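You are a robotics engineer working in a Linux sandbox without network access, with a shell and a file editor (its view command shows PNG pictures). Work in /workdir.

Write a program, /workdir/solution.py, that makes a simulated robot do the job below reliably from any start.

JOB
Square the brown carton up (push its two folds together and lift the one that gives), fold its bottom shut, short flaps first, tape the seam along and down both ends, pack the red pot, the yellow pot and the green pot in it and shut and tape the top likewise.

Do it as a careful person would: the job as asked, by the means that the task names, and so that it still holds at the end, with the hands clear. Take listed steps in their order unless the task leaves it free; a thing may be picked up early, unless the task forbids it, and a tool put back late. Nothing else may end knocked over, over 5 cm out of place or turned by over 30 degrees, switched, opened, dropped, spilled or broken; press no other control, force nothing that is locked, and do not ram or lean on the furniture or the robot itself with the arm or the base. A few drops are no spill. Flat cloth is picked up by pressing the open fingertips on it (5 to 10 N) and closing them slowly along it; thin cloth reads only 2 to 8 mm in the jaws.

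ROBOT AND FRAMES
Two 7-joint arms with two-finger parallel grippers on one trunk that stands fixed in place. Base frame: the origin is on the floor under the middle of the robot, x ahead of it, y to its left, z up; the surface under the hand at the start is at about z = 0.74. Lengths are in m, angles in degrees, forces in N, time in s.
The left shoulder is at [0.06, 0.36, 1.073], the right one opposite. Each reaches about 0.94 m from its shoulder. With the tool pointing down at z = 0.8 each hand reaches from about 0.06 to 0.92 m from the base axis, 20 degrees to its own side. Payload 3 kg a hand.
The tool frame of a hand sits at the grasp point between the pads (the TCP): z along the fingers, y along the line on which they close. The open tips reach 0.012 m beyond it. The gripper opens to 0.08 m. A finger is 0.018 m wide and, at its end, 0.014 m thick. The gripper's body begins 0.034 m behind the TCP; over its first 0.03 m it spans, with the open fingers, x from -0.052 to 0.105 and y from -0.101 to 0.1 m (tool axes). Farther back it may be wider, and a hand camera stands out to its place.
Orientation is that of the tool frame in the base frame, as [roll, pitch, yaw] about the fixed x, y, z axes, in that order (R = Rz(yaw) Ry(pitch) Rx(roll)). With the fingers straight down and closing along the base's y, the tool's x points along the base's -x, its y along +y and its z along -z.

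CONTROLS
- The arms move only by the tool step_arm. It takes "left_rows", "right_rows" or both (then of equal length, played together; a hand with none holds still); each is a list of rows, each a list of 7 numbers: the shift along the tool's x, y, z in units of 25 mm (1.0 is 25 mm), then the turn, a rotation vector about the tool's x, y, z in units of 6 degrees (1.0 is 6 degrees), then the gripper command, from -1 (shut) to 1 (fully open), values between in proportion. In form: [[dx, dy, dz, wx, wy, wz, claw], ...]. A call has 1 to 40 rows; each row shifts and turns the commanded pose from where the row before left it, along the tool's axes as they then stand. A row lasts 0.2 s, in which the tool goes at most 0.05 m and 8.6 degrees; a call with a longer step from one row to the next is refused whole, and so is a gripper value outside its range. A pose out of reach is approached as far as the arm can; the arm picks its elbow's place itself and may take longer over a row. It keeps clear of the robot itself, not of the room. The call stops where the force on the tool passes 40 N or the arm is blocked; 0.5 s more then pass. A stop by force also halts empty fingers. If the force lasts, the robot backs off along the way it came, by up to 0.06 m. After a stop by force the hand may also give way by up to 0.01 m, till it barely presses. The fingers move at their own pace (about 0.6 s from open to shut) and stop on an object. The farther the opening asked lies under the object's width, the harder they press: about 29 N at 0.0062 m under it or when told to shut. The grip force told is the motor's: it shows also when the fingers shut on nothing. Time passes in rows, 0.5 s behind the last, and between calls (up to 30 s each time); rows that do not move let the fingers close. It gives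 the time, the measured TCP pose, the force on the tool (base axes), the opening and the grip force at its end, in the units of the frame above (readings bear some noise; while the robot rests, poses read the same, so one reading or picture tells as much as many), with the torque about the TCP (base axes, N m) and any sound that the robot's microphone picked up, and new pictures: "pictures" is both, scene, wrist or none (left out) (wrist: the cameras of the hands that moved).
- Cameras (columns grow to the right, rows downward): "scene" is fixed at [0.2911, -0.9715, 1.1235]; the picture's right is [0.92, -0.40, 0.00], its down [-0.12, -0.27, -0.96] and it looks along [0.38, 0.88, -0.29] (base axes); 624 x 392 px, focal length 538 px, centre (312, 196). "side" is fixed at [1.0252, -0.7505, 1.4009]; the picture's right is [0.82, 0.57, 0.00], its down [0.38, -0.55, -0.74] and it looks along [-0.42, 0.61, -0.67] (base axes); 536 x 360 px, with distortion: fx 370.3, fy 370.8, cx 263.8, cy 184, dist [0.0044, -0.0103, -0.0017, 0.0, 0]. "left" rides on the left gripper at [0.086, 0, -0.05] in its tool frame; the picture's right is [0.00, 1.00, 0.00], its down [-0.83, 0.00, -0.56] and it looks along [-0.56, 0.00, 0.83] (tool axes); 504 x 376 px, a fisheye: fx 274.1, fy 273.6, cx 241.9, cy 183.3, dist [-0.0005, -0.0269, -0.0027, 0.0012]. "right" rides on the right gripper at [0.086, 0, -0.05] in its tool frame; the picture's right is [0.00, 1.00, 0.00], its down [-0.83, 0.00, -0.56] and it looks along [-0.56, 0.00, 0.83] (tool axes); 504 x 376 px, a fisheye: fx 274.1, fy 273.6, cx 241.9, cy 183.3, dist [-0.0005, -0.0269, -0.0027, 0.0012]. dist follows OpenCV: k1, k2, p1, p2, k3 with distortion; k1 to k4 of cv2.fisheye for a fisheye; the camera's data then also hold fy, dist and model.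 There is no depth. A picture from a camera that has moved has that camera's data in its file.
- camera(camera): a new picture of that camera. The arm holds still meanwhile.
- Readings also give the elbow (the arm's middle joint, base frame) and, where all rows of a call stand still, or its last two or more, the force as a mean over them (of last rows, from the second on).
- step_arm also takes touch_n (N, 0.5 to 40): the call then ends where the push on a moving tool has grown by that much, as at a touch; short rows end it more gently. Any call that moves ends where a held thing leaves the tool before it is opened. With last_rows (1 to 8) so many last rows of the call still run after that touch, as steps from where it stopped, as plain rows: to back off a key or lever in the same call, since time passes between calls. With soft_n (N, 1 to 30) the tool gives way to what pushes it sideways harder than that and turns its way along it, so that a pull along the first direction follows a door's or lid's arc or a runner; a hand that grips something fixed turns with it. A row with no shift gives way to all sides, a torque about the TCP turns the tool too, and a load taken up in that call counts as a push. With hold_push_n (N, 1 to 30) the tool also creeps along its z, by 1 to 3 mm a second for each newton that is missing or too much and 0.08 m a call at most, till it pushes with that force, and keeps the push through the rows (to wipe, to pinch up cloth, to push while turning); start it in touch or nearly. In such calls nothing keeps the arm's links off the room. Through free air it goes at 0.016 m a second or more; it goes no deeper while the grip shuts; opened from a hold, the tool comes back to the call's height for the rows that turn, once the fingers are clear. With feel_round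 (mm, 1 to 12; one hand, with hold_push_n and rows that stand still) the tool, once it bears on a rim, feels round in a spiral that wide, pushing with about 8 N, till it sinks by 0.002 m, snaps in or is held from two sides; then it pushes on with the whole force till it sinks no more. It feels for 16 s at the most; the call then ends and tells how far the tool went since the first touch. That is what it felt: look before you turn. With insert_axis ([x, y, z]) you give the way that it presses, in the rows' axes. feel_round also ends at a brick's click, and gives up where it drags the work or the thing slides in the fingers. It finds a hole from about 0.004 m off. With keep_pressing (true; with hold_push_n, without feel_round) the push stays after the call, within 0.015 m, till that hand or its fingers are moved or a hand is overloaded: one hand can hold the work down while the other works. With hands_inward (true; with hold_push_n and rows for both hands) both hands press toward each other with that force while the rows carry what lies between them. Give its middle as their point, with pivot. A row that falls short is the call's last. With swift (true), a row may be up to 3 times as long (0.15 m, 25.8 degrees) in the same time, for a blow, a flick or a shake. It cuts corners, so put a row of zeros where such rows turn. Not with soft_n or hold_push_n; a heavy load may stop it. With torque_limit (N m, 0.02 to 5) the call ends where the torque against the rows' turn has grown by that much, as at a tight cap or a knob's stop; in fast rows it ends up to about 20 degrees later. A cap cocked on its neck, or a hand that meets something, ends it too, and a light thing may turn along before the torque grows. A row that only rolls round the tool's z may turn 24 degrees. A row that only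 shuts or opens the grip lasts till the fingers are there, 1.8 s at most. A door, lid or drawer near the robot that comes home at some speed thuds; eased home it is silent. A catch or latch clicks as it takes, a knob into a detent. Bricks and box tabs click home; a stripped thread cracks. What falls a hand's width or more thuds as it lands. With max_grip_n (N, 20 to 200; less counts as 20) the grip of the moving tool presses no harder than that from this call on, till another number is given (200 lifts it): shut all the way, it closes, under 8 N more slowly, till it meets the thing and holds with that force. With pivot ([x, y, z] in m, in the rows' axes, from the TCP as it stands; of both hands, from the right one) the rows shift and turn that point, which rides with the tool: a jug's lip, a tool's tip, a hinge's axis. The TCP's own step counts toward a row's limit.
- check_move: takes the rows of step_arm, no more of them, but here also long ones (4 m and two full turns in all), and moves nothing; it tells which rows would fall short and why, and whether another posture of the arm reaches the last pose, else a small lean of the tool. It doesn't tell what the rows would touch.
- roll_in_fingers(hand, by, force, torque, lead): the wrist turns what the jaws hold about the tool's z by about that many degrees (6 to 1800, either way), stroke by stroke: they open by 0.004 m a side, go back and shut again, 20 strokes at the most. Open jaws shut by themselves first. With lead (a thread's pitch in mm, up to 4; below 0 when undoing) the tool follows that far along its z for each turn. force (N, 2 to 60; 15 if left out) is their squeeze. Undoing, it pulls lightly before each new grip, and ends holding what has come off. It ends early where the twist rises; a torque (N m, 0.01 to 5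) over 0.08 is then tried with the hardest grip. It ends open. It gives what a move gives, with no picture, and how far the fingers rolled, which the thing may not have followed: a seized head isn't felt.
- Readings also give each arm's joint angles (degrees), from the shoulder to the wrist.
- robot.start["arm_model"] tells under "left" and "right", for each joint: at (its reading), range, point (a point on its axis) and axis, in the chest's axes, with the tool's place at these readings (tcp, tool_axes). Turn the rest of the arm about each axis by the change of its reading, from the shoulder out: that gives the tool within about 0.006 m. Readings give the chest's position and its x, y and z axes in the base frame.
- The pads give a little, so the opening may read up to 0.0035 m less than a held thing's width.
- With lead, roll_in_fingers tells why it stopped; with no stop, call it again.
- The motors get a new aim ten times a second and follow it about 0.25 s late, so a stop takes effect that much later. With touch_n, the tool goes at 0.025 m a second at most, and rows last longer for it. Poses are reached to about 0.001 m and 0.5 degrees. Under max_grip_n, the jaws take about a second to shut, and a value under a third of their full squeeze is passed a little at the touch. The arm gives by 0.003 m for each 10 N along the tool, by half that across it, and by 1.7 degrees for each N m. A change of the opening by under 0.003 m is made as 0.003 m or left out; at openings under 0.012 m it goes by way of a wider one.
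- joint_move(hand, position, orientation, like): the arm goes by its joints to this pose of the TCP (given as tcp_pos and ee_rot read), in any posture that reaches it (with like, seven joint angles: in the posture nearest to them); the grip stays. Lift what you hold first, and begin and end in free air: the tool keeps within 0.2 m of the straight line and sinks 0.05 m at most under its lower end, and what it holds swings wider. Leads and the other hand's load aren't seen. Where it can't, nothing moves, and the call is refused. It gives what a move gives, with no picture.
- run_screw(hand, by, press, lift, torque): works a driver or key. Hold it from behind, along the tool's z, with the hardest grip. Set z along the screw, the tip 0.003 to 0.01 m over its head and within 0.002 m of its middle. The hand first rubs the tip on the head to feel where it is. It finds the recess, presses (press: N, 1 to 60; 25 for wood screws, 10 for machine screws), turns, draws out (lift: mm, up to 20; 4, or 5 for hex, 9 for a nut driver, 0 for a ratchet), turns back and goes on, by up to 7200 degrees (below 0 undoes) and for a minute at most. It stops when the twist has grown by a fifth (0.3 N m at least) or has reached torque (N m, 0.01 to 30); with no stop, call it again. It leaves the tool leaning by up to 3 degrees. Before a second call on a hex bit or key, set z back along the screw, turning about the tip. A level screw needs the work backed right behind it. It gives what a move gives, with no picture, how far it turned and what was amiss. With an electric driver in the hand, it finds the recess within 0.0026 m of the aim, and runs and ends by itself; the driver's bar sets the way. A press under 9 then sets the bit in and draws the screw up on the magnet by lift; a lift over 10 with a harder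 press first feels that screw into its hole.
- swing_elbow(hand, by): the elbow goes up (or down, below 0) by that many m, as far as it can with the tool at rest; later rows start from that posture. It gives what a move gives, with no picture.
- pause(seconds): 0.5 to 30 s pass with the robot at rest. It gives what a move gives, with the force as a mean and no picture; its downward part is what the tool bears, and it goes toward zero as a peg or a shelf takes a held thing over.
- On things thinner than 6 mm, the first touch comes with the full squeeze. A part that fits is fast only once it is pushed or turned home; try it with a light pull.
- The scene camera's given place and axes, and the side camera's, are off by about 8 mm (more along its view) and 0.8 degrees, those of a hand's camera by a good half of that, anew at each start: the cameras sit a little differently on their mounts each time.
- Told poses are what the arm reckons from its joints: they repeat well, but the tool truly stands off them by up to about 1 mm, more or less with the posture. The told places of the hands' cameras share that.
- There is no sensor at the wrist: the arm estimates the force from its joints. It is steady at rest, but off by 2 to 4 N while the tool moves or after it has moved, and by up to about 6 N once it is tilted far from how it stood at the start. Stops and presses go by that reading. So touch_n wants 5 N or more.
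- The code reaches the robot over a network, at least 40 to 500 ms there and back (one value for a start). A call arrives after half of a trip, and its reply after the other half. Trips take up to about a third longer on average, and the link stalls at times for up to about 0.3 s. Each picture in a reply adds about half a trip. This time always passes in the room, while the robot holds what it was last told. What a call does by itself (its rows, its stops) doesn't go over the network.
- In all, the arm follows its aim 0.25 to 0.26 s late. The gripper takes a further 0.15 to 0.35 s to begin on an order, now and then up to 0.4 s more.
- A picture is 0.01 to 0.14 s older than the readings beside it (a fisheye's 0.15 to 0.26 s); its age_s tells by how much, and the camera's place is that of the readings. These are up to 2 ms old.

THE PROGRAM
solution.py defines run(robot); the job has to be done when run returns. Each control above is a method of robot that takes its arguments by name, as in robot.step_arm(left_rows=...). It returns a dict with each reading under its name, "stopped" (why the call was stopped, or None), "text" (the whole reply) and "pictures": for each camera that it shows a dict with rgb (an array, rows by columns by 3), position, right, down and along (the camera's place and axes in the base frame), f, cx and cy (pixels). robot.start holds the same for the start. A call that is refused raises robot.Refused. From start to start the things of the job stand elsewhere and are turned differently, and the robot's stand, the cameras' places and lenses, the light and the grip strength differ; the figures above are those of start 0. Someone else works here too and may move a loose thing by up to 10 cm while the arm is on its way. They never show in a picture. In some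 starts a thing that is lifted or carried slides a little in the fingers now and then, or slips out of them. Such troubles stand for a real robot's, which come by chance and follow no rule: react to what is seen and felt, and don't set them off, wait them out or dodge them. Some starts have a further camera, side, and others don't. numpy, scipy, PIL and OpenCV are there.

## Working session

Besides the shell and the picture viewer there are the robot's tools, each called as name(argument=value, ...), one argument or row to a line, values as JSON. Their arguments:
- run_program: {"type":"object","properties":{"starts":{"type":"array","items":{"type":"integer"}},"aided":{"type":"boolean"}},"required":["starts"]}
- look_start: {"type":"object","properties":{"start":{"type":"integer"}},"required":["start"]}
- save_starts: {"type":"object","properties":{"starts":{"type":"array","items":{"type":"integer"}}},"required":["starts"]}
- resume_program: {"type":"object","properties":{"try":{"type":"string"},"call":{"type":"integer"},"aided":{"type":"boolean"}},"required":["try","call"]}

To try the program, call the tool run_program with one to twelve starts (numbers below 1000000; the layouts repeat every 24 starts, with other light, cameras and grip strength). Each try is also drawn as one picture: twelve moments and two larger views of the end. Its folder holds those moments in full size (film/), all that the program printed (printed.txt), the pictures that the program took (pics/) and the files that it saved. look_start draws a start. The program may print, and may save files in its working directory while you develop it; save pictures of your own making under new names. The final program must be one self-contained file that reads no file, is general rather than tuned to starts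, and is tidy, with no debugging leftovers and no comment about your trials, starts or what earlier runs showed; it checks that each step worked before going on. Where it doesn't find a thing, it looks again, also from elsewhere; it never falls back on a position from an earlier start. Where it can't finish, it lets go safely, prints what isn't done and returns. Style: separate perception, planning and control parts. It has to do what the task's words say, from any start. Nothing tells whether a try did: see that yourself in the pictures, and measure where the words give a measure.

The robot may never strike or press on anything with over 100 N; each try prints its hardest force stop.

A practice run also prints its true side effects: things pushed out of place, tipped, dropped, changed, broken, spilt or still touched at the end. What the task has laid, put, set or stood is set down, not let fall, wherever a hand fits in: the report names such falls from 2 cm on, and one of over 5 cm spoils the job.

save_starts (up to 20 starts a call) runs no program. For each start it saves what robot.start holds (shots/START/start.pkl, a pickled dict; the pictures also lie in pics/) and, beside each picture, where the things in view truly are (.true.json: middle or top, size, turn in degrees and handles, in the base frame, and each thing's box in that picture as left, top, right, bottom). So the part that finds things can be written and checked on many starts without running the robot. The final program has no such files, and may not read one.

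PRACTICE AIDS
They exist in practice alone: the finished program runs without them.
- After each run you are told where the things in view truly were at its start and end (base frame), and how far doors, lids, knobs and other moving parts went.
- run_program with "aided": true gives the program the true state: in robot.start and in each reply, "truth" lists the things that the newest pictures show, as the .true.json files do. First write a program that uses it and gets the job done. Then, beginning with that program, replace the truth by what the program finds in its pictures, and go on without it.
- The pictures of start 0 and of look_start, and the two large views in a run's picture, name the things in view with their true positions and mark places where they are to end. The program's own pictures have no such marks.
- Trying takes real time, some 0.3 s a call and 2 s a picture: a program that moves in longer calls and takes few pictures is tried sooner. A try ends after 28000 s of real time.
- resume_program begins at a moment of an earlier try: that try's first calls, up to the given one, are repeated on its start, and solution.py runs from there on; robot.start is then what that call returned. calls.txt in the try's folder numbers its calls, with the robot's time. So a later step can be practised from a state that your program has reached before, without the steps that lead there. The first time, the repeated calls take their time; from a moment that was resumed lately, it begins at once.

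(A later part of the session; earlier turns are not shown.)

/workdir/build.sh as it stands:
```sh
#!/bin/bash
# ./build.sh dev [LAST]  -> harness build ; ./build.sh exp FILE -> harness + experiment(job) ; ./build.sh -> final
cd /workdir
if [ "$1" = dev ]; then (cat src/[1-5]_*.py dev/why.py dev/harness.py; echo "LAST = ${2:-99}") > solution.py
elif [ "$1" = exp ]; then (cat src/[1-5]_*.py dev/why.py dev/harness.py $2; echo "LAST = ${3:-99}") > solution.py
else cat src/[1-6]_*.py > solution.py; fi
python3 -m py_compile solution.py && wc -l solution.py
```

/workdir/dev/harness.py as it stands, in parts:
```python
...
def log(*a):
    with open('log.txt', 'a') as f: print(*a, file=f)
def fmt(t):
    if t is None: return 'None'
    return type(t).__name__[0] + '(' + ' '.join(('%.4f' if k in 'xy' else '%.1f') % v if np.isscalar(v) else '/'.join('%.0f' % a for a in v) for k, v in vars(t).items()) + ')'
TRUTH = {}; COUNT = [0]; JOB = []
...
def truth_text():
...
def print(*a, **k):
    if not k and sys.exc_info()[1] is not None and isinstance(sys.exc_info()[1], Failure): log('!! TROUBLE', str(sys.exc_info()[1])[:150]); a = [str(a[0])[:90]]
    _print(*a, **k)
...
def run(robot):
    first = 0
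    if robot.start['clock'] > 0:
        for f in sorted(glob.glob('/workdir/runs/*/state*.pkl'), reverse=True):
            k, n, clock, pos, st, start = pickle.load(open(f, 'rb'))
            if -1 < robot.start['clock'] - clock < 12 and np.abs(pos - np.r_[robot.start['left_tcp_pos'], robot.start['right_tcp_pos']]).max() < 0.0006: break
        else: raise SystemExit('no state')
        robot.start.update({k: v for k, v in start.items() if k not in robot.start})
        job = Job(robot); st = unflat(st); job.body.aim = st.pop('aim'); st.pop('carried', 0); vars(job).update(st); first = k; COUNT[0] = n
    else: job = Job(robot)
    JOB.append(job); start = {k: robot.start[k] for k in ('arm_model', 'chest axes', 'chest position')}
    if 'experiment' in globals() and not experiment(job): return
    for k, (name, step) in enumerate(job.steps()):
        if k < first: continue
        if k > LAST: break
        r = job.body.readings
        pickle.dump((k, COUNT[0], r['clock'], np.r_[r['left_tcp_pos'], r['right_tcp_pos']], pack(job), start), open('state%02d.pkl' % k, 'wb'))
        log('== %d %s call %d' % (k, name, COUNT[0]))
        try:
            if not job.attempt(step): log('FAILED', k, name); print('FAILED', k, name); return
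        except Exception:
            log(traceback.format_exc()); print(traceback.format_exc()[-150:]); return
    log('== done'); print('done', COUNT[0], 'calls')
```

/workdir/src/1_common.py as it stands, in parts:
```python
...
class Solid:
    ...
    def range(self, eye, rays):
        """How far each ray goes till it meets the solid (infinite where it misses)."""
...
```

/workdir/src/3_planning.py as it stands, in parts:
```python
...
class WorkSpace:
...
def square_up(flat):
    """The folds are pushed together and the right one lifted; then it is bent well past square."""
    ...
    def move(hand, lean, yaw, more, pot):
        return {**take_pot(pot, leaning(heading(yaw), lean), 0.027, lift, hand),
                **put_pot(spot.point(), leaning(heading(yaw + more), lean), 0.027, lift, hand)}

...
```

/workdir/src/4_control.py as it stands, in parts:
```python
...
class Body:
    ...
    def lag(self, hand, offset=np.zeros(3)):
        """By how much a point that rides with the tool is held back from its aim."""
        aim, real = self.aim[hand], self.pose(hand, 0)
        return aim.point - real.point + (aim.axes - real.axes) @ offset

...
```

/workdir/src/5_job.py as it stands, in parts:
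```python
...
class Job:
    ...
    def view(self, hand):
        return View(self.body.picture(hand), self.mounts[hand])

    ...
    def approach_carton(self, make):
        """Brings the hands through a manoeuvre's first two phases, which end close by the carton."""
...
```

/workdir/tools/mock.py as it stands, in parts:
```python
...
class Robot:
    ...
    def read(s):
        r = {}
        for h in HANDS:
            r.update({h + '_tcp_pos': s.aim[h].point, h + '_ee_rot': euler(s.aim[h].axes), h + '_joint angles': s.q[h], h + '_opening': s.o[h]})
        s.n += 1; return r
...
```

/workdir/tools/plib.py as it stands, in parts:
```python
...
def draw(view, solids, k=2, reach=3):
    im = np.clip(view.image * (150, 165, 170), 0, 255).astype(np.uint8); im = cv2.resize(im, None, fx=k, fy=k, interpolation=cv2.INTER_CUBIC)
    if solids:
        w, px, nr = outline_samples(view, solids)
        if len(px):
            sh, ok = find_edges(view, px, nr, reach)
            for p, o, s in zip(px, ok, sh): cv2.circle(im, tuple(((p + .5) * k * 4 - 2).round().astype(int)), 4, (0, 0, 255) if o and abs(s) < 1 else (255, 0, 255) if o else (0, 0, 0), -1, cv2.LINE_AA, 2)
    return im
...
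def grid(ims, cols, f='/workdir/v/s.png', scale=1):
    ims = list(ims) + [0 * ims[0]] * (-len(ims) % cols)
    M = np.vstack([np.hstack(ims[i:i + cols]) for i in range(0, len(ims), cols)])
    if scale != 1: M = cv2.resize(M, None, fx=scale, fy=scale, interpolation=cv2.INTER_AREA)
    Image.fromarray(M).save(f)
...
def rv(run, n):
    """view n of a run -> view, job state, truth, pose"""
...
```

View /workdir/v/s.png

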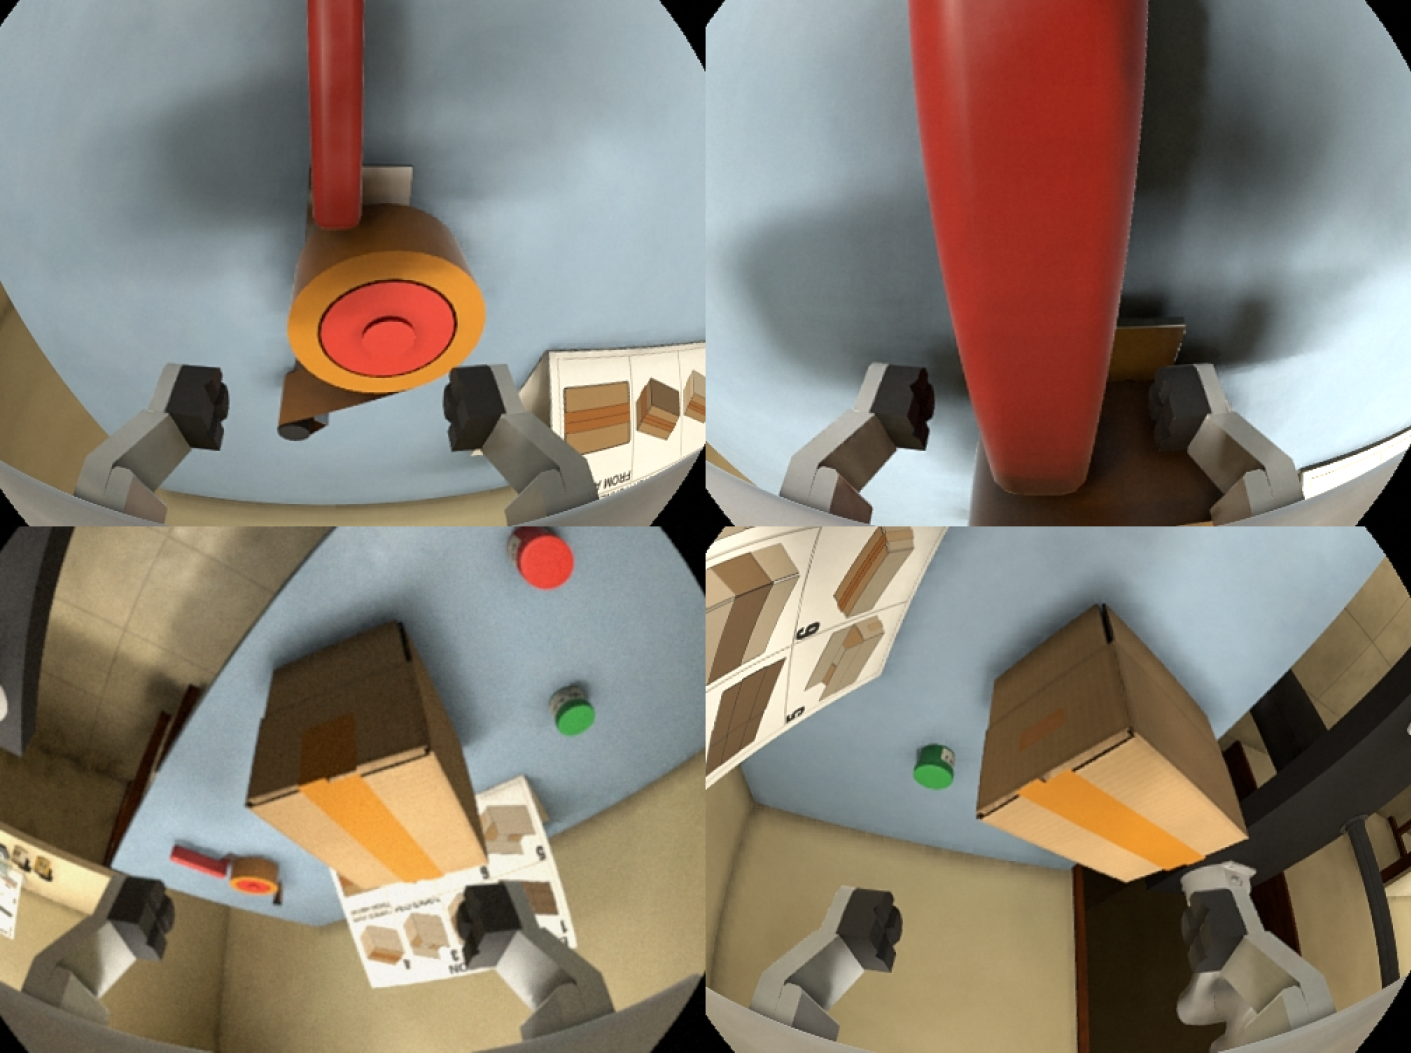

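```bash
cd /workdir; for s in 35 42 41 36; do echo START $s; sed -n '/== 3 /,/== 4 /p' runs/063_start$s/log.txt | grep -v "low score" | cut -c1-200 | head -24; done; ls runs/063_start35/film
```

```text
START 35
== 3 square the carton up call 113
 #117 cam l #118 cam r ov1.00 #119 149s creep(list(plan.values())[1]) l lag[-0.3 0.1 0.2] F[0 1 2] o49.9 r lag[0.1 -0.2 0.2] F[2 -0 0] o49.9   
 #120 cam l #121 cam r ov0.96 #122 158s ["lift"], 0.005) l lag[-2.1 -5.8 -2.5] F[-1 13 7] o49.9 r lag[-1.1 4.4 0.1] F[1 -11 2] o49.9   
 #123 162s ["ease"], 0.012, rest=0) r lag[-0.0 -0.1 0.2] F[1 -0 0] o49.9   
 #124 165s ["straddle"]) r lag[-0.1 -0.4 0.3] F[1 -1 2] o80.0   
 #125 172s ["raise"], 0.008, 3) l lag[-1.2 -9.0 -0.0] F[-2 18 1] o49.9 r lag[-2.3 5.7 -6.2] F[1 -16 13] o80.1   
 #126 174s ["release"], 0.005, rest=0) l lag[0.5 -0.1 -0.2] F[-1 -0 1] o49.9   
 #127 176s ["aside"], rest=0) l lag[0.0 -0.5 -0.8] F[0 -1 -0] o49.9   
  #128 FAIL step_arm a move was cut short: stopped in row 14 (right hand): the force on the tool passed its limit at 43 N (the readings are from after 
!! TROUBLE a move was cut short: stopped in row 14 (right hand): the force on the tool passed its limit at 43 N (the readings are from after the stop); the comma
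 #132 cam l #133 cam r ov0.47 ov0.75    find_carton None | front [0.629, 0.123, 0.742] yaw -89.0 tilt 0 rw=42
 #137 cam l #138 cam r ov0.46 ov0.75    find_carton None | front [0.629, 0.123, 0.742] yaw -89.0 tilt 0 rw=42
 #144 cam l ov0.54 ov0.75    find_carton None | front [0.629, 0.123, 0.742] yaw -89.0 tilt 0 rw=42
 #149 cam r ov0.49 ov0.74    find_carton None | front [0.629, 0.123, 0.742] yaw -89.0 tilt 0 rw=42
 #154 cam l ov0.52 ov0.76    find_carton None | front [0.629, 0.123, 0.742] yaw -89.0 tilt 0 rw=42
!! TROUBLE the carton is not to be seen
 #157 cam l #158 cam r ov0.47 ov0.75    find_carton None | front [0.629, 0.123, 0.742] yaw -89.0 tilt 0 rw=42
 #162 cam l #163 cam r ov0.46 ov0.75    find_carton None | front [0.629, 0.123, 0.742] yaw -89.0 tilt 0 rw=42
 #169 cam l ov0.54 ov0.75    find_carton None | front [0.629, 0.123, 0.742] yaw -89.0 tilt 0 rw=42
 #174 cam r ov0.49 ov0.74    find_carton None | front [0.629, 0.123, 0.742] yaw -89.0 tilt 0 rw=42
 #179 cam l ov0.52 ov0.76    find_carton None | front [0.629, 0.123, 0.742] yaw -89.0 tilt 0 rw=42
!! TROUBLE the carton is not to be seen
 #182 cam l #183 cam r ov0.48 ov0.75    find_carton None | front [0.629, 0.123, 0.742] yaw -89.0 tilt 0 rw=42
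 #187 cam l #188 cam r ov0.46 ov0.75    find_carton None | front [0.629, 0.123, 0.742] yaw -89.0 tilt 0 rw=42
START 42
== 3 square the carton up call 113
 #117 cam l #118 cam r ov0.99 #119 193s creep(list(plan.values())[1]) l lag[-0.3 -0.2 -0.1] F[-0 1 1] o49.8 r lag[0.2 -0.1 0.1] F[-1 -1 2] o50.0   
 #120 cam l #121 cam r ov0.96  #122 FAIL step_arm a move was cut short: stopped in row 18 (right hand): the force on the tool passed its limit at 40 N (the readings are from after 
!! TROUBLE a move was cut short: stopped in row 18 (right hand): the force on the tool passed its limit at 40 N (the readings are from after the stop); the comma
 #123 201s grip(hand, pose.opening) l lag[-0.5 -0.1 0.2] F[0 4 -0] o69.9   G0
 #124 205s {hand: [back, shifted(back, np.clip(1.0 l lag[1.1 1.2 0.2] F[-1 -0 -1] o69.9  thud 
 #125 207s grip(hand, pose.opening) r lag[0.0 -1.2 0.3] F[0 -1 0] o70.0   G0
 #126 212s {hand: [back, shifted(back, np.clip(1.0 r lag[0.7 -0.7 0.3] F[-2 2 -0] o70.0   
 #130 cam l #131 cam r ov1.00    find_carton T(0.6400 -0.0918 -89.5 2.2) | front [0.639, -0.092, 0.742] yaw -90.0 tilt 0 rw=3
 #132 cam l #133 cam r ov0.70    find_pot red T(0.5249 0.2433 0.0) | [0.525, 0.244, 0.76]
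 #134 cam l #135 cam r ov0.91    find_pot yellow T(0.6157 0.2155 0.0) | [0.616, 0.214, 0.76]
 #136 cam l #137 cam r ov0.86    find_pot green T(0.7795 0.1401 0.0) | [0.78, 0.139, 0.76]
 #141 cam l #142 cam r ov0.99 #143 236s creep(list(plan.values())[1]) l lag[-0.5 0.2 -0.2] F[0 0 2] o49.8 r lag[0.3 -0.2 -0.3] F[-1 2 2] o50.0   
 #144 cam l #145 cam r ov0.96 #146 246s ["lift"], 0.005) l lag[-2.5 -5.4 -2.8] F[-4 13 4] o49.8 r lag[0.3 4.5 -0.2] F[-1 -12 1] o50.0   
 #147 251s ["ease"], 0.012, rest=0) r lag[0.2 -0.1 0.1] F[-2 -0 -1] o50.0   
 #148 254s ["straddle"]) r lag[-0.0 -0.3 -0.0] F[-1 0 1] o79.9   
 #149 261s ["raise"], 0.008, 3) l lag[-1.5 -8.8 0.9] F[-3 17 -1] o49.8 r lag[-2.7 6.7 -6.2] F[-3 -16 13] o80.1   
 #150 264s ["release"], 0.005, rest=0) l lag[0.4 -0.1 -1.0] F[-2 -1 -0] o49.8   
 #151 267s ["aside"], rest=0) l lag[0.5 -0.6 -0.7] F[-0 -0 -0] o49.8   
 #152 272s ["bend"], 0.008, 3) r lag[-3.7 2.0 -15.7] F[-3 -10 29] o79.9   
 #153 278s ["back"], 0.008, rest=0) r lag[0.2 -0.8 0.3] F[-1 -0 2] o79.9   
 #154 280s ["off"]) r lag[-0.0 0.0 0.0] F[-0 1 0] o79.9   
 #158 cam l #159 cam r ov0.98    find_carton T(0.6399 -0.0944 -89.2 75.0) | front [0.64, -0.095, 0.742] yaw -89.0 tilt 0 rw=75
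== 4 stand it on end call 159
START 41
== 3 square the carton up call 130
 #134 cam l #135 cam r ov0.99 #136 164s creep(list(plan.values())[1]) l lag[-0.3 -0.2 0.0] F[-0 -1 -2] o50.0 r lag[0.4 0.0 -0.2] F[-0 1 0] o50.0   
 #137 cam l #138 cam r ov0.97 #139 173s ["lift"], 0.005) l lag[-2.3 -4.8 -3.0] F[-0 13 6] o50.0 r lag[-0.2 4.0 -0.6] F[0 -11 0] o50.0   
 #140 177s ["ease"], 0.012, rest=0) r lag[0.4 -0.8 0.5] F[-1 -0 -1] o50.0   
 #141 181s ["straddle"]) r lag[0.0 0.0 0.1] F[-0 -1 -1] o80.0   
 #142 187s ["raise"], 0.008, 3) l lag[-2.1 -8.3 0.2] F[-0 17 -1] o50.0 r lag[-1.8 7.1 -6.0] F[-2 -17 12] o80.0   
 #143 190s ["release"], 0.005, rest=0) l lag[-0.0 -0.3 -0.8] F[-0 -2 0] o50.0   
 #144 192s ["aside"], rest=0) l lag[0.7 0.3 -0.6] F[-0 -0 -0] o50.0   
 #145 197s ["bend"], 0.008, 3) r lag[-3.2 3.1 -15.5] F[-5 -11 31] o80.0   
 #146 203s ["back"], 0.008, rest=0) r lag[0.4 -0.5 -0.2] F[1 -1 -1] o80.0   
 #147 205s ["off"]) r lag[0.3 -0.5 0.1] F[1 1 -2] o80.0   
 #151 cam l #152 cam r ov0.94    find_carton T(0.6337 -0.1233 -90.5 75.2) | front [0.634, -0.124, 0.742] yaw -91.0 tilt 0 rw=75
== 4 stand it on end call 152
START 36
== 3 square the carton up call 108
 #112 cam l #113 cam r ov0.99 #114 141s creep(list(plan.values())[1]) l lag[-0.0 -0.2 0.0] F[1 -0 1] o50.2 r lag[-0.3 0.3 0.4] F[1 -1 2] o50.2   
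 #115 cam l #116 cam r ov0.98 #117 150s ["lift"], 0.005) l lag[-2.0 -4.8 -2.9] F[-1 13 5] o50.2 r lag[-0.1 4.3 0.1] F[1 -12 1] o50.2   
 #118 154s ["ease"], 0.012, rest=0) r lag[0.2 -1.1 0.5] F[1 -1 0] o50.2   
 #119 158s ["straddle"]) r lag[0.5 -0.2 0.2] F[0 -1 1] o80.2   
 #120 164s ["raise"], 0.008, 3) l lag[-1.9 -8.7 1.0] F[-2 17 -2] o50.2 r lag[-2.2 7.4 -6.3] F[-1 -18 13] o80.2   
 #121 166s ["release"], 0.005, rest=0) l lag[0.6 -0.2 -0.1] F[0 -3 0] o50.2   
 #122 169s ["aside"], rest=0) l lag[0.2 -0.2 -0.7] F[1 -1 -2] o50.2   
 #123 173s ["bend"], 0.008, 3) r lag[-3.1 3.0 -15.6] F[-2 -10 30] o80.2   
 #124 180s ["back"], 0.008, rest=0) r lag[0.5 -0.9 0.1] F[2 0 0] o80.2   
 #125 181s ["off"]) r lag[0.6 -0.8 -0.4] F[1 -2 -0] o80.2   
 #129 cam l #130 cam r ov0.99    find_carton T(0.6619 -0.1230 -88.9 75.3) | front [0.662, -0.123, 0.742] yaw -89.0 tilt 0 rw=75
== 4 stand it on end call 130
00_0s.png
01_19s.png
02_43s.png
03_66s.png
04_84s.png
05_101s.png
06_121s.png
07_144s.png
08_182s.png
09_229s.png
10_271s.png
11_312s.png
```

```bash
cd /workdir; grep -n "^12[0-9]\b\|^ *12[0-9] " runs/063_start35/calls.txt | cut -c1-500 | head -12; cat > /tmp/g2.py <<'E'
exec(open('/workdir/tools/plib.py').read())
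ims=[]
for n in (120,121,132,133):
    v,st,T,p=rv((63,35),n); ims.append(draw(v,None,k=1)); print(n, T['brown carton']['centre'], T['brown carton']['yaw'], fmt(st['scene'].carton) if 0 else st['scene'].carton)
grid(ims,2,scale=1.0)
E
python3 /tmp/g2.py; ls runs/063_start35 | head -20
```

```text
120:120 148.9 s camera
121:121 149.0 s camera
122:122 157.5 s step_arm
123:123 161.7 s step_arm
124:124 165.2 s step_arm
125:125 171.6 s step_arm
126:126 174.0 s step_arm
127:127 176.5 s step_arm
128:128 179.8 s step_arm
129:129 182.0 s joint_move
120 [0.629, -0.005, 0.742] -91.0 Tube(x=np.float64(0.6308708334630714), y=np.float64(-0.005471135497756227), yaw=np.float64(-90.78483481666248), skew=np.float64(2.091492137327456))
121 [0.629, -0.005, 0.742] -91.0 Tube(x=np.float64(0.6308708334630714), y=np.float64(-0.005471135497756227), yaw=np.float64(-90.78483481666248), skew=np.float64(2.091492137327456))
132 [0.629, 0.123, 0.742] -89.0 Tube(x=np.float64(0.6308708334630714), y=np.float64(-0.005471135497756227), yaw=np.float64(-90.78483481666248), skew=np.float64(2.091492137327456))
133 [0.629, 0.123, 0.742] -89.0 Tube(x=np.float64(0.6308708334630714), y=np.float64(-0.005471135497756227), yaw=np.float64(-90.78483481666248), skew=np.float64(2.091492137327456))
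calls.txt
film
film.png
log.txt
pics
printed.txt
solution.py
state00.pkl
state01.pkl
state02.pkl
state03.pkl
view002.pkl
view003.pkl
view006.pkl
view009.pkl
view012.pkl
view017.pkl
view020.pkl
view023.pkl
view026.pkl
```

View /workdir/v/s.png

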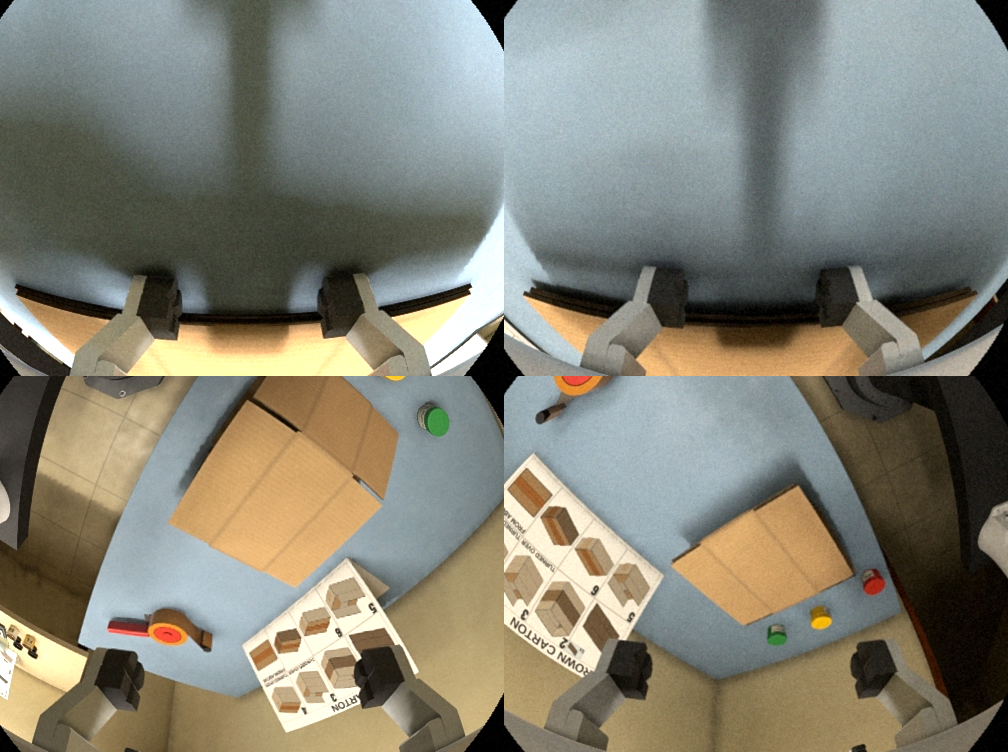

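```bash
cd /workdir; cat > dev/x2.py <<'E'
def peek(job, tag, hand='left'):
    job.view(hand); log('   ', tag, truth_text())
def singly(job, ways, tag, *a, **k):
    for i in range(len(next(iter(ways.values())))):
        job.body.move({h: w[i:i + 1] for h, w in ways.items()}, *a, **k); peek(job, '%s%d' % (tag, i))
def experiment(job):
    b = job.body
    plan = job.approach_carton(square_up)
    singly(job, plan['lift'], 'lift', 0.005)
    b.move(plan["ease"], 0.012, rest=0)
    b.move(plan["straddle"]); peek(job, 'straddle')
    b.move(plan["raise"], 0.008, 3); peek(job, 'raise')
    b.move(plan["release"], 0.005, rest=0); peek(job, 'release')
    b.move(plan["aside"], rest=0); peek(job, 'aside')
    try: singly(job, plan['bend'], 'bend', 0.008, 3)
    except Failure: peek(job, 'fail')
E
./build.sh exp dev/x2.py
```

```text
2124 solution.py
```

resume_program(
  try="063_start35",
  call=113,
  aided=true,
)

```text
start 35: the program crashed; ended at 145 s after 5 calls; force stops 0; side effects: none; picture: runs/066_start35/film.png
truly, at the start (base frame, m): brown carton middle [0.591, -0.124, 0.742], turned -93.0 degrees; red pot middle [0.498, 0.083, 0.76], turned 54.0 degrees; brown carton inside top [0.547, -0.122, 0.818], turned -93.0 degrees; yellow pot middle [0.605, 0.142, 0.76], turned -122.0 degrees; green pot middle [0.732, 0.064, 0.76], turned -72.0 degrees; brown carton back wall middle [0.583, -0.274, 0.751], turned to 178.0 degrees (shut 90.0, open 0.0); brown carton back top flap middle [0.671, -0.279, 0.751], turned to 0.0 degrees (shut 90.0, open 0.0); brown carton right wall middle [0.581, -0.309, 0.744], turned to 2.0 degrees (shut 90.0, open 0.0); brown carton right top flap middle [0.665, -0.314, 0.744], turned to -0.0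 degrees (shut 90.0, open 0.0); brown carton back bottom flap middle [0.494, -0.269, 0.751], turned to 0.0 degrees (shut 90.0, open 0.0); brown carton right bottom flap middle [0.496, -0.304, 0.744], turned to -0.0 degrees (shut 90.0, open 0.0); red tape gun middle [0.629, -0.486, 0.769], turned 31.0 degrees; brown carton front top flap middle [0.68, -0.13, 0.742], turned to 0.0 degrees (shut 90.0, open 0.0); brown carton left wall middle [0.593, -0.089, 0.748], turned to 2.0 degrees (shut 90.0, open 0.0); brown carton left top flap middle [0.678, -0.094, 0.748], turned to 0.0 degrees (shut 90.0, open 0.0); brown carton front bottom flap middle [0.503, -0.119, 0.742], turned to 0.0 degrees (shut 90.0, open 0.0)
truly, at the end (base frame, m): red pot middle [0.475, 0.265, 0.76], turned 54.0 degrees; brown carton inside top [0.584, -0.005, 0.818], turned -91.0 degrees; yellow pot middle [0.64, 0.31, 0.76], turned -122.0 degrees; green pot middle [0.775, 0.31, 0.76], turned -72.0 degrees; red tape gun middle [0.629, -0.486, 0.769], turned 31.0 degrees; brown carton back top flap middle [0.716, -0.156, 0.751], turned to 0.0 degrees (shut 90.0, open 0.0); brown carton back wall middle [0.627, -0.155, 0.751], turned to 178.0 degrees (shut 90.0, open 0.0); brown carton front top flap middle [0.718, -0.007, 0.742], turned to 0.0 degrees (shut 90.0, open 0.0); brown carton right top flap middle [0.711, -0.191, 0.744], turned to -0.0 degrees (shut 90.0, open 0.0); brown carton right wall middle [0.626, -0.19, 0.744], turned to 2.0 degrees (shut 90.0, open 0.0); brown carton left top flap middle [0.714, 0.029, 0.748], turned to 0.0 degrees (shut 90.0, open 0.0); brown carton left wall middle [0.629, 0.03, 0.748], turned to 2.0 degrees (shut 90.0, open 0.0); brown carton back bottom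 flap middle [0.538, -0.154, 0.751], turned to 0.0 degrees (shut 90.0, open 0.0); brown carton front bottom flap middle [0.54, -0.004, 0.742], turned to 0.0 degrees (shut 90.0, open 0.0); brown carton right bottom flap middle [0.541, -0.189, 0.744], turned to -0.0 degrees (shut 90.0, open 0.0); brown carton left bottom flap middle [0.545, 0.031, 0.748], turned to 0.0 degrees (shut 90.0, open 0.0)
truly, parts that move: brown carton back wall turns from 90 (shut) to 0 (open) degrees: 178 at the start, 178 to 178 on the way, 178 at the end; brown carton back top flap turns from 90 (shut) to 0 (open) degrees: 0 at the start, 0 to 0 on the way, 0 at the end; brown carton right wall turns from 90 (shut) to 0 (open) degrees: 2 at the start, 2 to 2 on the way, 2 at the end; brown carton right top flap turns from 90 (shut) to 0 (open) degrees: -0 at the start, -0 to -0 on the way, -0 at the end; brown carton back bottom flap turns from 90 (shut) to 0 (open) degrees: 0 at the start, 0 to 0 on the way, 0 at the end; brown carton right bottom flap turns from 90 (shut) to 0 (open) degrees: -0 at the start, -0 to -0 on the way, -0 at the end; brown carton front top flap turns from 90 (shut) to 0 (open) degrees: 0 at the start, 0 to 0 on the way, 0 at the end; brown carton left wall turns from 90 (shut) to 0 (open) degrees: 2 at the start, 2 to 2 on the way, 2 at the end
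Traceback (most recent call last):
  File "solution.py", line 2096, in run
    if 'experiment' in globals() and not experiment(job): return
                                         ~~~~~~~~~~^^^^^
  File "solution.py", line 2115, in experiment
    plan = job.approach_carton(square_up)
  File "solution.py", line 1594, in approach_carton
    self.check_carton()
    ~~~~~~~~~~~~~~~~~^^
  File "solution.py", line 1586, in check_carton
    raise Failure("the carton has moved")
<run_path>.Failure: the carton has moved
```

```bash
cd /workdir; cat runs/066*/log.txt | cut -c1-190
```

```text
 #101 cam l #102 cam r ov0.58
```

```bash
cd /workdir; python3 - <<'E'
s=open('dev/harness.py').read()
s=s.replace("""        for f in sorted(glob.glob('/workdir/runs/*/state*.pkl'), reverse=True):
""","""        for f in sorted(glob.glob('/workdir/runs/%s/state*.pkl' % globals().get('FROM', '*')), reverse=True):
""")
open('dev/harness.py','w').write(s)
E
echo "FROM = '*_start35'" >> dev/x2.py; ./build.sh exp dev/x2.py
```

```text
2125 solution.py
```

resume_program(
  try="063_start35",
  call=113,
  aided=true,
)

```text
start 35: the program ran to its end; ended at 192 s after 45 calls; force stops 0; side effects: mail carton right is still touched; mail carton back is still touched; picture: runs/067_start35/film.png
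truly, at the start (base frame, m): brown carton middle [0.591, -0.124, 0.742], turned -93.0 degrees; red pot middle [0.498, 0.083, 0.76], turned 54.0 degrees; brown carton inside top [0.547, -0.122, 0.818], turned -93.0 degrees; yellow pot middle [0.605, 0.142, 0.76], turned -122.0 degrees; green pot middle [0.732, 0.064, 0.76], turned -72.0 degrees; brown carton back wall middle [0.583, -0.274, 0.751], turned to 178.0 degrees (shut 90.0, open 0.0); brown carton back top flap middle [0.671, -0.279, 0.751], turned to 0.0 degrees (shut 90.0, open 0.0); brown carton right wall middle [0.581, -0.309, 0.744], turned to 2.0 degrees (shut 90.0, open 0.0); brown carton right top flap middle [0.665, -0.314, 0.744], turned to -0.0 degrees (shut 90.0, open 0.0); brown carton back bottom flap middle [0.494, -0.269, 0.751], turned to 0.0 degrees (shut 90.0, open 0.0); brown carton right bottom flap middle [0.496, -0.304, 0.744], turned to -0.0 degrees (shut 90.0, open 0.0); red tape gun middle [0.629, -0.486, 0.769], turned 31.0 degrees; brown carton front top flap middle [0.68, -0.13, 0.742], turned to 0.0 degrees (shut 90.0, open 0.0); brown carton left wall middle [0.593, -0.089, 0.748], turned to 2.0 degrees (shut 90.0, open 0.0); brown carton left top flap middle [0.678, -0.094, 0.748], turned to 0.0 degrees (shut 90.0, open 0.0); brown carton front bottom flap middle [0.503, -0.119, 0.742], turned to 0.0 degrees (shut 90.0, open 0.0)
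truly, at the end (base frame, m): brown carton middle [0.633, -0.003, 0.742], turned -91.0 degrees; red pot middle [0.475, 0.265, 0.76], turned 54.0 degrees; brown carton inside top [0.589, -0.003, 0.818], turned -91.0 degrees; yellow pot middle [0.64, 0.31, 0.76], turned -122.0 degrees; green pot middle [0.775, 0.31, 0.76], turned -72.0 degrees; brown carton right wall middle [0.633, -0.061, 0.798], turned to 135.1 degrees (shut 90.0, open 0.0); brown carton back wall middle [0.635, 0.103, 0.851], turned to 45.0 degrees (shut 90.0, open 0.0); brown carton right top flap middle [0.718, -0.062, 0.798], turned to -0.0 degrees (shut 90.0, open 0.0); brown carton right bottom flap middle [0.548, -0.06, 0.798], turned to -0.0 degrees (shut 90.0, open 0.0); brown carton back top flap middle [0.723, 0.102, 0.851], turned to 0.0 degrees (shut 90.0, open 0.0); brown carton back bottom flap middle [0.546, 0.104, 0.851], turned to 0.0 degrees (shut 90.0, open 0.0); brown carton front top flap middle [0.722, -0.004, 0.742], turned to 0.1 degrees (shut 90.0, open 0.0); brown carton front bottom flap middle [0.545, -0.002, 0.742], turned to 0.1 degrees (shut 90.0, open 0.0); brown carton left wall middle [0.635, 0.161, 0.795], turned to 135.1 degrees (shut 90.0, open 0.0); brown carton left top flap middle [0.72, 0.16, 0.795], turned to 0.0 degrees (shut 90.0, open 0.0); brown carton left bottom flap middle [0.55, 0.162, 0.795], turned to 0.0 degrees (shut 90.0, open 0.0)
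truly, parts that move: brown carton back wall turns from 90 (shut) to 0 (open) degrees: 178 at the start, 45 to 178 on the way, 45 at the end; brown carton back top flap turns from 90 (shut) to 0 (open) degrees: 0 at the start, 0 to 0 on the way, 0 at the end; brown carton right wall turns from 90 (shut) to 0 (open) degrees: 2 at the start, 2 to 135.1 on the way, 135.1 at the end; brown carton right top flap turns from 90 (shut) to 0 (open) degrees: -0 at the start, -0 to -0 on the way, -0 at the end; brown carton back bottom flap turns from 90 (shut) to 0 (open) degrees: 0 at the start, 0 to 0 on the way, 0 at the end; brown carton right bottom flap turns from 90 (shut) to 0 (open) degrees: -0 at the start, -0 to -0 on the way, -0 at the end; brown carton front top flap turns from 90 (shut) to 0 (open) degrees: 0 at the start, 0 to 0.1 on the way, 0.1 at the end; brown carton left wall turns from 90 (shut) to 0 (open) degrees: 2 at the start, 2 to 135.1 on the way, 135.1 at the end
```

```bash
cd /workdir; cat runs/067*/log.txt | cut -c1-190
```

```text
 #117 cam l #118 cam r ov1.00 #119 149s creep(list(plan.values())[1]) l lag[0.2 0.3 -0.6] F[-1 1 2] o49.9 r lag[0.3 -0.3 0.0] F[2 -0 1] o49.9   
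 #120 cam l #121 cam r ov0.97 #122 150s  l lag[-0.1 -0.2 0.0] F[1 1 1] o49.9 r lag[-0.3 -0.3 -0.5] F[2 -1 -0] o49.9   
 #123 cam l    lift0  front [0.629, -0.005, 0.742] yaw -91.0 tilt 0 
 #124 152s  l lag[-3.2 -14.7 0.8] F[0 30 4] o49.9 r lag[-0.5 13.9 -0.6] F[1 -30 2] o49.9   
 #125 cam l    lift1  front [0.631, -0.005, 0.742] yaw -91.0 tilt 0 
 #126 153s  l lag[-3.2 -14.6 0.8] F[-0 30 4] o49.9 r lag[-0.5 14.3 0.5] F[2 -28 1] o49.9   
 #127 cam l    lift2  front [0.631, -0.005, 0.742] yaw -91.0 tilt 0 rw=6
 #128 155s  l lag[-2.7 -14.1 0.3] F[-2 27 4] o50.1 r lag[-1.0 13.0 -0.7] F[1 -27 3] o49.9   
 #129 cam l    lift3  front [0.63, -0.005, 0.742] yaw -91.0 tilt 0 rw=13
 #130 157s  l lag[-0.9 -8.0 0.9] F[1 16 1] o49.9 r lag[-0.9 6.7 -0.9] F[2 -15 4] o49.9   
 #131 cam l    lift4  front [0.63, -0.005, 0.742] yaw -91.0 tilt 0 rw=22
 #132 159s  l lag[-0.4 -4.6 0.8] F[0 10 1] o49.9 r lag[-0.5 4.3 -0.6] F[1 -11 3] o49.9   
 #133 cam l    lift5  front [0.629, -0.006, 0.742] yaw -91.0 tilt 0 rw=32
 #134 161s  l lag[-0.4 -3.6 0.8] F[1 8 0] o49.9 r lag[-0.4 2.5 -1.8] F[1 -6 4] o49.9   
 #135 cam l    lift6  front [0.629, -0.007, 0.742] yaw -91.0 tilt 0 rw=48
 #136 164s  l lag[-2.0 -5.6 -2.4] F[-2 13 6] o49.9 r lag[-0.5 4.8 0.3] F[1 -11 -0] o49.9   
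 #137 cam l    lift7  front [0.63, -0.009, 0.742] yaw -91.0 tilt 0 rw=57
 #138 168s  r lag[0.5 -0.4 0.7] F[2 0 -0] o49.9   
 #139 171s  r lag[-0.3 0.3 -0.1] F[2 -0 0] o80.0   
 #140 cam l    straddle  front [0.629, -0.009, 0.742] yaw -91.0 tilt 0 rw=17
 #141 178s  l lag[-1.6 -9.2 0.4] F[-1 18 -0] o49.9 r lag[-2.1 6.3 -6.2] F[-1 -15 14] o80.1   
 #142 cam l    raise  front [0.631, -0.004, 0.742] yaw -91.0 tilt 0 rw=80
 #143 180s  l lag[0.5 -0.3 -0.7] F[-0 -0 -0] o49.9   
 #144 cam l    release  front [0.631, -0.004, 0.742] yaw -91.0 tilt 0 rw=82
 #145 183s  l lag[0.6 0.4 -0.2] F[-1 -1 0] o49.9   
 #146 cam l    aside  front [0.631, -0.004, 0.742] yaw -91.0 tilt 0 rw=82
 #147 184s  r lag[-1.9 0.4 -6.1] F[4 -3 12] o80.0   
 #148 cam l    bend0  front [0.631, -0.004, 0.742] yaw -91.0 tilt 0 rw=90
 #149 186s  r lag[-1.7 -2.0 -5.7] F[3 -0 12] o80.0   
 #150 cam l    bend1  front [0.631, -0.004, 0.742] yaw -91.0 tilt 0 rw=100
 #151 187s  r lag[-1.4 -2.4 -5.5] F[1 2 10] o80.0   
 #152 cam l    bend2  front [0.631, -0.004, 0.742] yaw -91.0 tilt 0 rw=110
 #153 189s  r lag[-0.0 -1.6 -2.5] F[1 2 4] o80.0   
 #154 cam l    bend3  front [0.631, -0.004, 0.742] yaw -91.0 tilt 0 rw=123
 #155 190s  r lag[0.7 -0.4 -0.1] F[2 -2 2] o80.0   
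 #156 cam l    bend4  front [0.631, -0.004, 0.742] yaw -91.0 tilt 0 rw=134
 #157 192s  r lag[-3.1 2.3 -15.6] F[-3 -10 29] o80.0   
 #158 cam l    bend5  front [0.631, -0.004, 0.742] yaw -91.0 tilt 0 rw=135
```

```bash
cd /workdir; python3 - <<'E'
s=open('dev/harness.py').read()
s=s.replace("""            if -1 < robot.start['clock'] - clock < 12 and""","""            if 'FORCE' in globals():
                if FORCE in f: break
            elif -1 < robot.start['clock'] - clock < 12 and""")
open('dev/harness.py','w').write(s)
E
cat > dev/x2.py <<'E'
FORCE = '063_start35/state03'
def peek(job, tag, hand='left'):
    job.view(hand); log('   ', tag, truth_text())
def experiment(job):
    b = job.body
    plan = square_up(job.scene.carton)
    b.aim = {'left': plan['aside']['left'][-1], 'right': plan['raise']['right'][-1]}
    log(b.lag('left'), b.lag('right'))
    peek(job, 'start')
    try:
        b.move({'right': plan['bend']['right'][:2]}, 0.008, 3, rest=0); peek(job, 'a')
        b.move({'right': plan['bend']['right'][2:4]}, 0.008, 3, rest=0); peek(job, 'b')
    except Failure: peek(job, 'fail')
E
./build.sh exp dev/x2.py
```

```text
2123 solution.py
```

resume_program(
  try="063_start35",
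  call=127,
  aided=true,
)

```text
start 35: the program ran to its end; ended at 180 s after 5 calls; force stops 0; side effects: mail carton right is still touched; mail carton back is still touched; picture: runs/068_start35/film.png
truly, at the start (base frame, m): brown carton middle [0.591, -0.124, 0.742], turned -93.0 degrees; red pot middle [0.498, 0.083, 0.76], turned 54.0 degrees; brown carton inside top [0.547, -0.122, 0.818], turned -93.0 degrees; yellow pot middle [0.605, 0.142, 0.76], turned -122.0 degrees; green pot middle [0.732, 0.064, 0.76], turned -72.0 degrees; brown carton back wall middle [0.583, -0.274, 0.751], turned to 178.0 degrees (shut 90.0, open 0.0); brown carton back top flap middle [0.671, -0.279, 0.751], turned to 0.0 degrees (shut 90.0, open 0.0); brown carton right wall middle [0.581, -0.309, 0.744], turned to 2.0 degrees (shut 90.0, open 0.0); brown carton right top flap middle [0.665, -0.314, 0.744], turned to -0.0 degrees (shut 90.0, open 0.0); brown carton back bottom flap middle [0.494, -0.269, 0.751], turned to 0.0 degrees (shut 90.0, open 0.0); brown carton right bottom flap middle [0.496, -0.304, 0.744], turned to -0.0 degrees (shut 90.0, open 0.0); red tape gun middle [0.629, -0.486, 0.769], turned 31.0 degrees; brown carton front top flap middle [0.68, -0.13, 0.742], turned to 0.0 degrees (shut 90.0, open 0.0); brown carton left wall middle [0.593, -0.089, 0.748], turned to 2.0 degrees (shut 90.0, open 0.0); brown carton left top flap middle [0.678, -0.094, 0.748], turned to 0.0 degrees (shut 90.0, open 0.0); brown carton front bottom flap middle [0.503, -0.119, 0.742], turned to 0.0 degrees (shut 90.0, open 0.0)
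truly, at the end (base frame, m): brown carton middle [0.631, -0.004, 0.742], turned -90.0 degrees; red pot middle [0.475, 0.265, 0.76], turned 54.0 degrees; brown carton inside top [0.587, -0.004, 0.818], turned -90.0 degrees; yellow pot middle [0.64, 0.31, 0.76], turned -122.0 degrees; green pot middle [0.775, 0.31, 0.76], turned -72.0 degrees; brown carton back wall middle [0.632, 0.074, 0.873], turned to 58.6 degrees (shut 90.0, open 0.0); brown carton right wall middle [0.631, -0.077, 0.809], turned to 121.4 degrees (shut 90.0, open 0.0); brown carton right bottom flap middle [0.546, -0.076, 0.808], turned to -0.0 degrees (shut 90.0, open 0.0); brown carton right top flap middle [0.716, -0.077, 0.808], turned to -0.0 degrees (shut 90.0, open 0.0); brown carton back bottom flap middle [0.543, 0.074, 0.873], turned to 0.0 degrees (shut 90.0, open 0.0); brown carton back top flap middle [0.721, 0.073, 0.873], turned to 0.0 degrees (shut 90.0, open 0.0); brown carton front bottom flap middle [0.542, -0.004, 0.742], turned to 0.1 degrees (shut 90.0, open 0.0); brown carton front top flap middle [0.72, -0.005, 0.742], turned to 0.1 degrees (shut 90.0, open 0.0); brown carton left wall middle [0.632, 0.146, 0.807], turned to 121.4 degrees (shut 90.0, open 0.0); brown carton left bottom flap middle [0.547, 0.147, 0.807], turned to 0.0 degrees (shut 90.0, open 0.0); brown carton left top flap middle [0.717, 0.146, 0.807], turned to 0.0 degrees (shut 90.0, open 0.0)
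truly, parts that move: brown carton back wall turns from 90 (shut) to 0 (open) degrees: 178 at the start, 58.6 to 178 on the way, 58.6 at the end; brown carton back top flap turns from 90 (shut) to 0 (open) degrees: 0 at the start, 0 to 0 on the way, 0 at the end; brown carton right wall turns from 90 (shut) to 0 (open) degrees: 2 at the start, 2 to 121.4 on the way, 121.4 at the end; brown carton right top flap turns from 90 (shut) to 0 (open) degrees: -0 at the start, -0 to -0 on the way, -0 at the end; brown carton back bottom flap turns from 90 (shut) to 0 (open) degrees: 0 at the start, 0 to 0 on the way, 0 at the end; brown carton right bottom flap turns from 90 (shut) to 0 (open) degrees: -0 at the start, -0 to -0 on the way, -0 at the end; brown carton front top flap turns from 90 (shut) to 0 (open) degrees: 0 at the start, 0 to 0.1 on the way, 0.1 at the end; brown carton left wall turns from 90 (shut) to 0 (open) degrees: 2 at the start, 2 to 121.4 on the way, 121.4 at the end
```

```bash
cd /workdir; cat runs/068*/log.txt | cut -c1-190
```

```text
[ 0.0002 -0.0004 -0.0009] [-0.0021  0.0005 -0.0069]
 #114 cam l    start  rw=82
 #115 178s  r lag[-1.6 -1.5 -5.9] F[3 0 11] o80.0   
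 #116 cam l    a  rw=101
 #117 180s  r lag[-0.1 -2.5 -4.1] F[2 2 7] o80.0   
 #118 cam l    b  rw=121
```

```bash
cd /workdir; cat > dev/x2.py <<'E'
FORCE = '063_start35/state03'
def peek(job, tag, hand='left'):
    job.view(hand); log('   ', tag, truth_text(), TRUTH.get('brown carton right wall', {}).get('centre'))
def experiment(job):
    b = job.body
    plan = square_up(job.scene.carton)
    b.aim = {'left': plan['aside']['left'][-1], 'right': plan['raise']['right'][-1]}
    try:
        b.move(plan['bend'], 0.008, 3); peek(job, 'a')
    except Failure:
        log(b.readings['text'][:900]); peek(job, 'fail')
    peek(job, 'r', 'right')
E
./build.sh exp dev/x2.py; diff <(sed -n '/^def square_up(flat/,/^def stand_up/p' src_062/3_planning.py) <(sed -n '/^def square_up(flat/,/^def stand_up/p' src/3_planning.py)
```

```text
2122 solution.py
```

resume_program(
  try="063_start35",
  call=127,
  aided=true,
)

```text
start 35: the program ran to its end; ended at 180 s after 3 calls; force stops 1, the hardest at 43 N; side effects: mail carton back is still touched; picture: runs/069_start35/film.png
truly, at the start (base frame, m): brown carton middle [0.591, -0.124, 0.742], turned -93.0 degrees; red pot middle [0.498, 0.083, 0.76], turned 54.0 degrees; brown carton inside top [0.547, -0.122, 0.818], turned -93.0 degrees; yellow pot middle [0.605, 0.142, 0.76], turned -122.0 degrees; green pot middle [0.732, 0.064, 0.76], turned -72.0 degrees; brown carton back wall middle [0.583, -0.274, 0.751], turned to 178.0 degrees (shut 90.0, open 0.0); brown carton back top flap middle [0.671, -0.279, 0.751], turned to 0.0 degrees (shut 90.0, open 0.0); brown carton right wall middle [0.581, -0.309, 0.744], turned to 2.0 degrees (shut 90.0, open 0.0); brown carton right top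 flap middle [0.665, -0.314, 0.744], turned to -0.0 degrees (shut 90.0, open 0.0); brown carton back bottom flap middle [0.494, -0.269, 0.751], turned to 0.0 degrees (shut 90.0, open 0.0); brown carton right bottom flap middle [0.496, -0.304, 0.744], turned to -0.0 degrees (shut 90.0, open 0.0); red tape gun middle [0.629, -0.486, 0.769], turned 31.0 degrees; brown carton front top flap middle [0.68, -0.13, 0.742], turned to 0.0 degrees (shut 90.0, open 0.0); brown carton left wall middle [0.593, -0.089, 0.748], turned to 2.0 degrees (shut 90.0, open 0.0); brown carton left top flap middle [0.678, -0.094, 0.748], turned to 0.0 degrees (shut 90.0, open 0.0); brown carton front bottom flap middle [0.503, -0.119, 0.742], turned to 0.0 degrees (shut 90.0, open 0.0)
truly, at the end (base frame, m): brown carton middle [0.634, 0.054, 0.742], turned -91.0 degrees; red pot middle [0.475, 0.265, 0.76], turned 54.0 degrees; yellow pot middle [0.64, 0.31, 0.76], turned -122.0 degrees; green pot middle [0.775, 0.31, 0.76], turned -72.0 degrees; brown carton back wall middle [0.634, 0.067, 0.895], turned to 84.8 degrees (shut 90.0, open 0.0); brown carton right wall middle [0.633, -0.051, 0.819], turned to 95.2 degrees (shut 90.0, open 0.0); brown carton back top flap middle [0.723, 0.067, 0.895], turned to 0.0 degrees (shut 90.0, open 0.0); brown carton right top flap middle [0.718, -0.052, 0.818], turned to -0.0 degrees (shut 90.0, open 0.0); brown carton back bottom flap middle [0.545, 0.068, 0.895], turned to 0.0 degrees (shut 90.0, open 0.0); brown carton right bottom flap middle [0.548, -0.051, 0.818], turned to -0.0 degrees (shut 90.0, open 0.0); brown carton left wall middle [0.635, 0.172, 0.818], turned to 95.2 degrees (shut 90.0, open 0.0); brown carton front top flap middle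 [0.723, 0.053, 0.742], turned to 0.1 degrees (shut 90.0, open 0.0); brown carton front bottom flap middle [0.545, 0.054, 0.742], turned to 0.2 degrees (shut 90.0, open 0.0); brown carton left bottom flap middle [0.55, 0.173, 0.818], turned to 0.0 degrees (shut 90.0, open 0.0); brown carton left top flap middle [0.72, 0.172, 0.818], turned to 0.0 degrees (shut 90.0, open 0.0); leaflet middle [0.979, -0.235, 0.873], turned -89.0 degrees
truly, parts that move: brown carton back wall turns from 90 (shut) to 0 (open) degrees: 178 at the start, 84.5 to 178 on the way, 84.8 at the end; brown carton back top flap turns from 90 (shut) to 0 (open) degrees: 0 at the start, 0 to 0 on the way, 0 at the end; brown carton right wall turns from 90 (shut) to 0 (open) degrees: 2 at the start, 2 to 95.5 on the way, 95.2 at the end; brown carton right top flap turns from 90 (shut) to 0 (open) degrees: -0 at the start, -0 to -0 on the way, -0 at the end; brown carton back bottom flap turns from 90 (shut) to 0 (open) degrees: 0 at the start, 0 to 0 on the way, 0 at the end; brown carton right bottom flap turns from 90 (shut) to 0 (open) degrees: -0 at the start, -0 to -0 on the way, -0 at the end; brown carton front top flap turns from 90 (shut) to 0 (open) degrees: 0 at the start, 0 to 0.1 on the way, 0.1 at the end; brown carton left wall turns from 90 (shut) to 0 (open) degrees: 2 at the start, 2 to 95.5 on the way, 95.2 at the end
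```

```bash
cd /workdir; cat runs/069*/log.txt | cut -c1-900
```

```text
  #114 FAIL step_arm a move was cut short: stopped in row 14 (right hand): the force on the tool passed its limit at 43 N (the readings are from after 
clock: 179.8
left_tcp_pos: [0.6348, 0.2546, 0.9741]
left_ee_rot: [179.9, 0.1, 89.2]
left_wrist_force: [0.2, 0.3, 0.8]
left_wrist_torque: [-0.11, -0.04, 0.14]
left_opening: 0.0499
left_finger_force: 0.0
left_joint angles: [31.5, 13.3, -21.9, 117.5, 6.5, 50.2, -84.8]
left_elbow: [0.201, 0.309, 1.363]
right_tcp_pos: [0.635, -0.0128, 0.8969]
right_ee_rot: [163.5, 1.0, 179.0]
right_wrist_force: [3.6, -1.1, 5.7]
right_wrist_torque: [0.29, 0.17, 0.04]
right_opening: 0.08
right_finger_force: 0.1
right_joint angles: [35.8, 30.0, -7.1, 105.7, 28.4, 38.4, 9.2]
right_elbow: [0.2521, -0.234, 1.306]
right joints allow a turn about the tool's z of: [120.0, -270.0]
chest position: [0.0001, 0.0003, 1.0731]
chest axes: [[1.0, 0.0001, -0.0001], [-0.0001, 1.0, -0.0003], [0.0001, 0.0003, 1.0]]
stops so far: 1, the hardest at 43 N
stopped in row 14 (right hand): the force on the tool passed its limit at 43 N 
 #115 cam l    fail  front [0.634, 0.054, 0.742] yaw -91.0 tilt 0 rw=95 [0.633, -0.051, 0.819]
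 #116 cam r    r  front [0.634, 0.054, 0.742] yaw -91.0 tilt 0 rw=95 [0.633, -0.051, 0.819]
```

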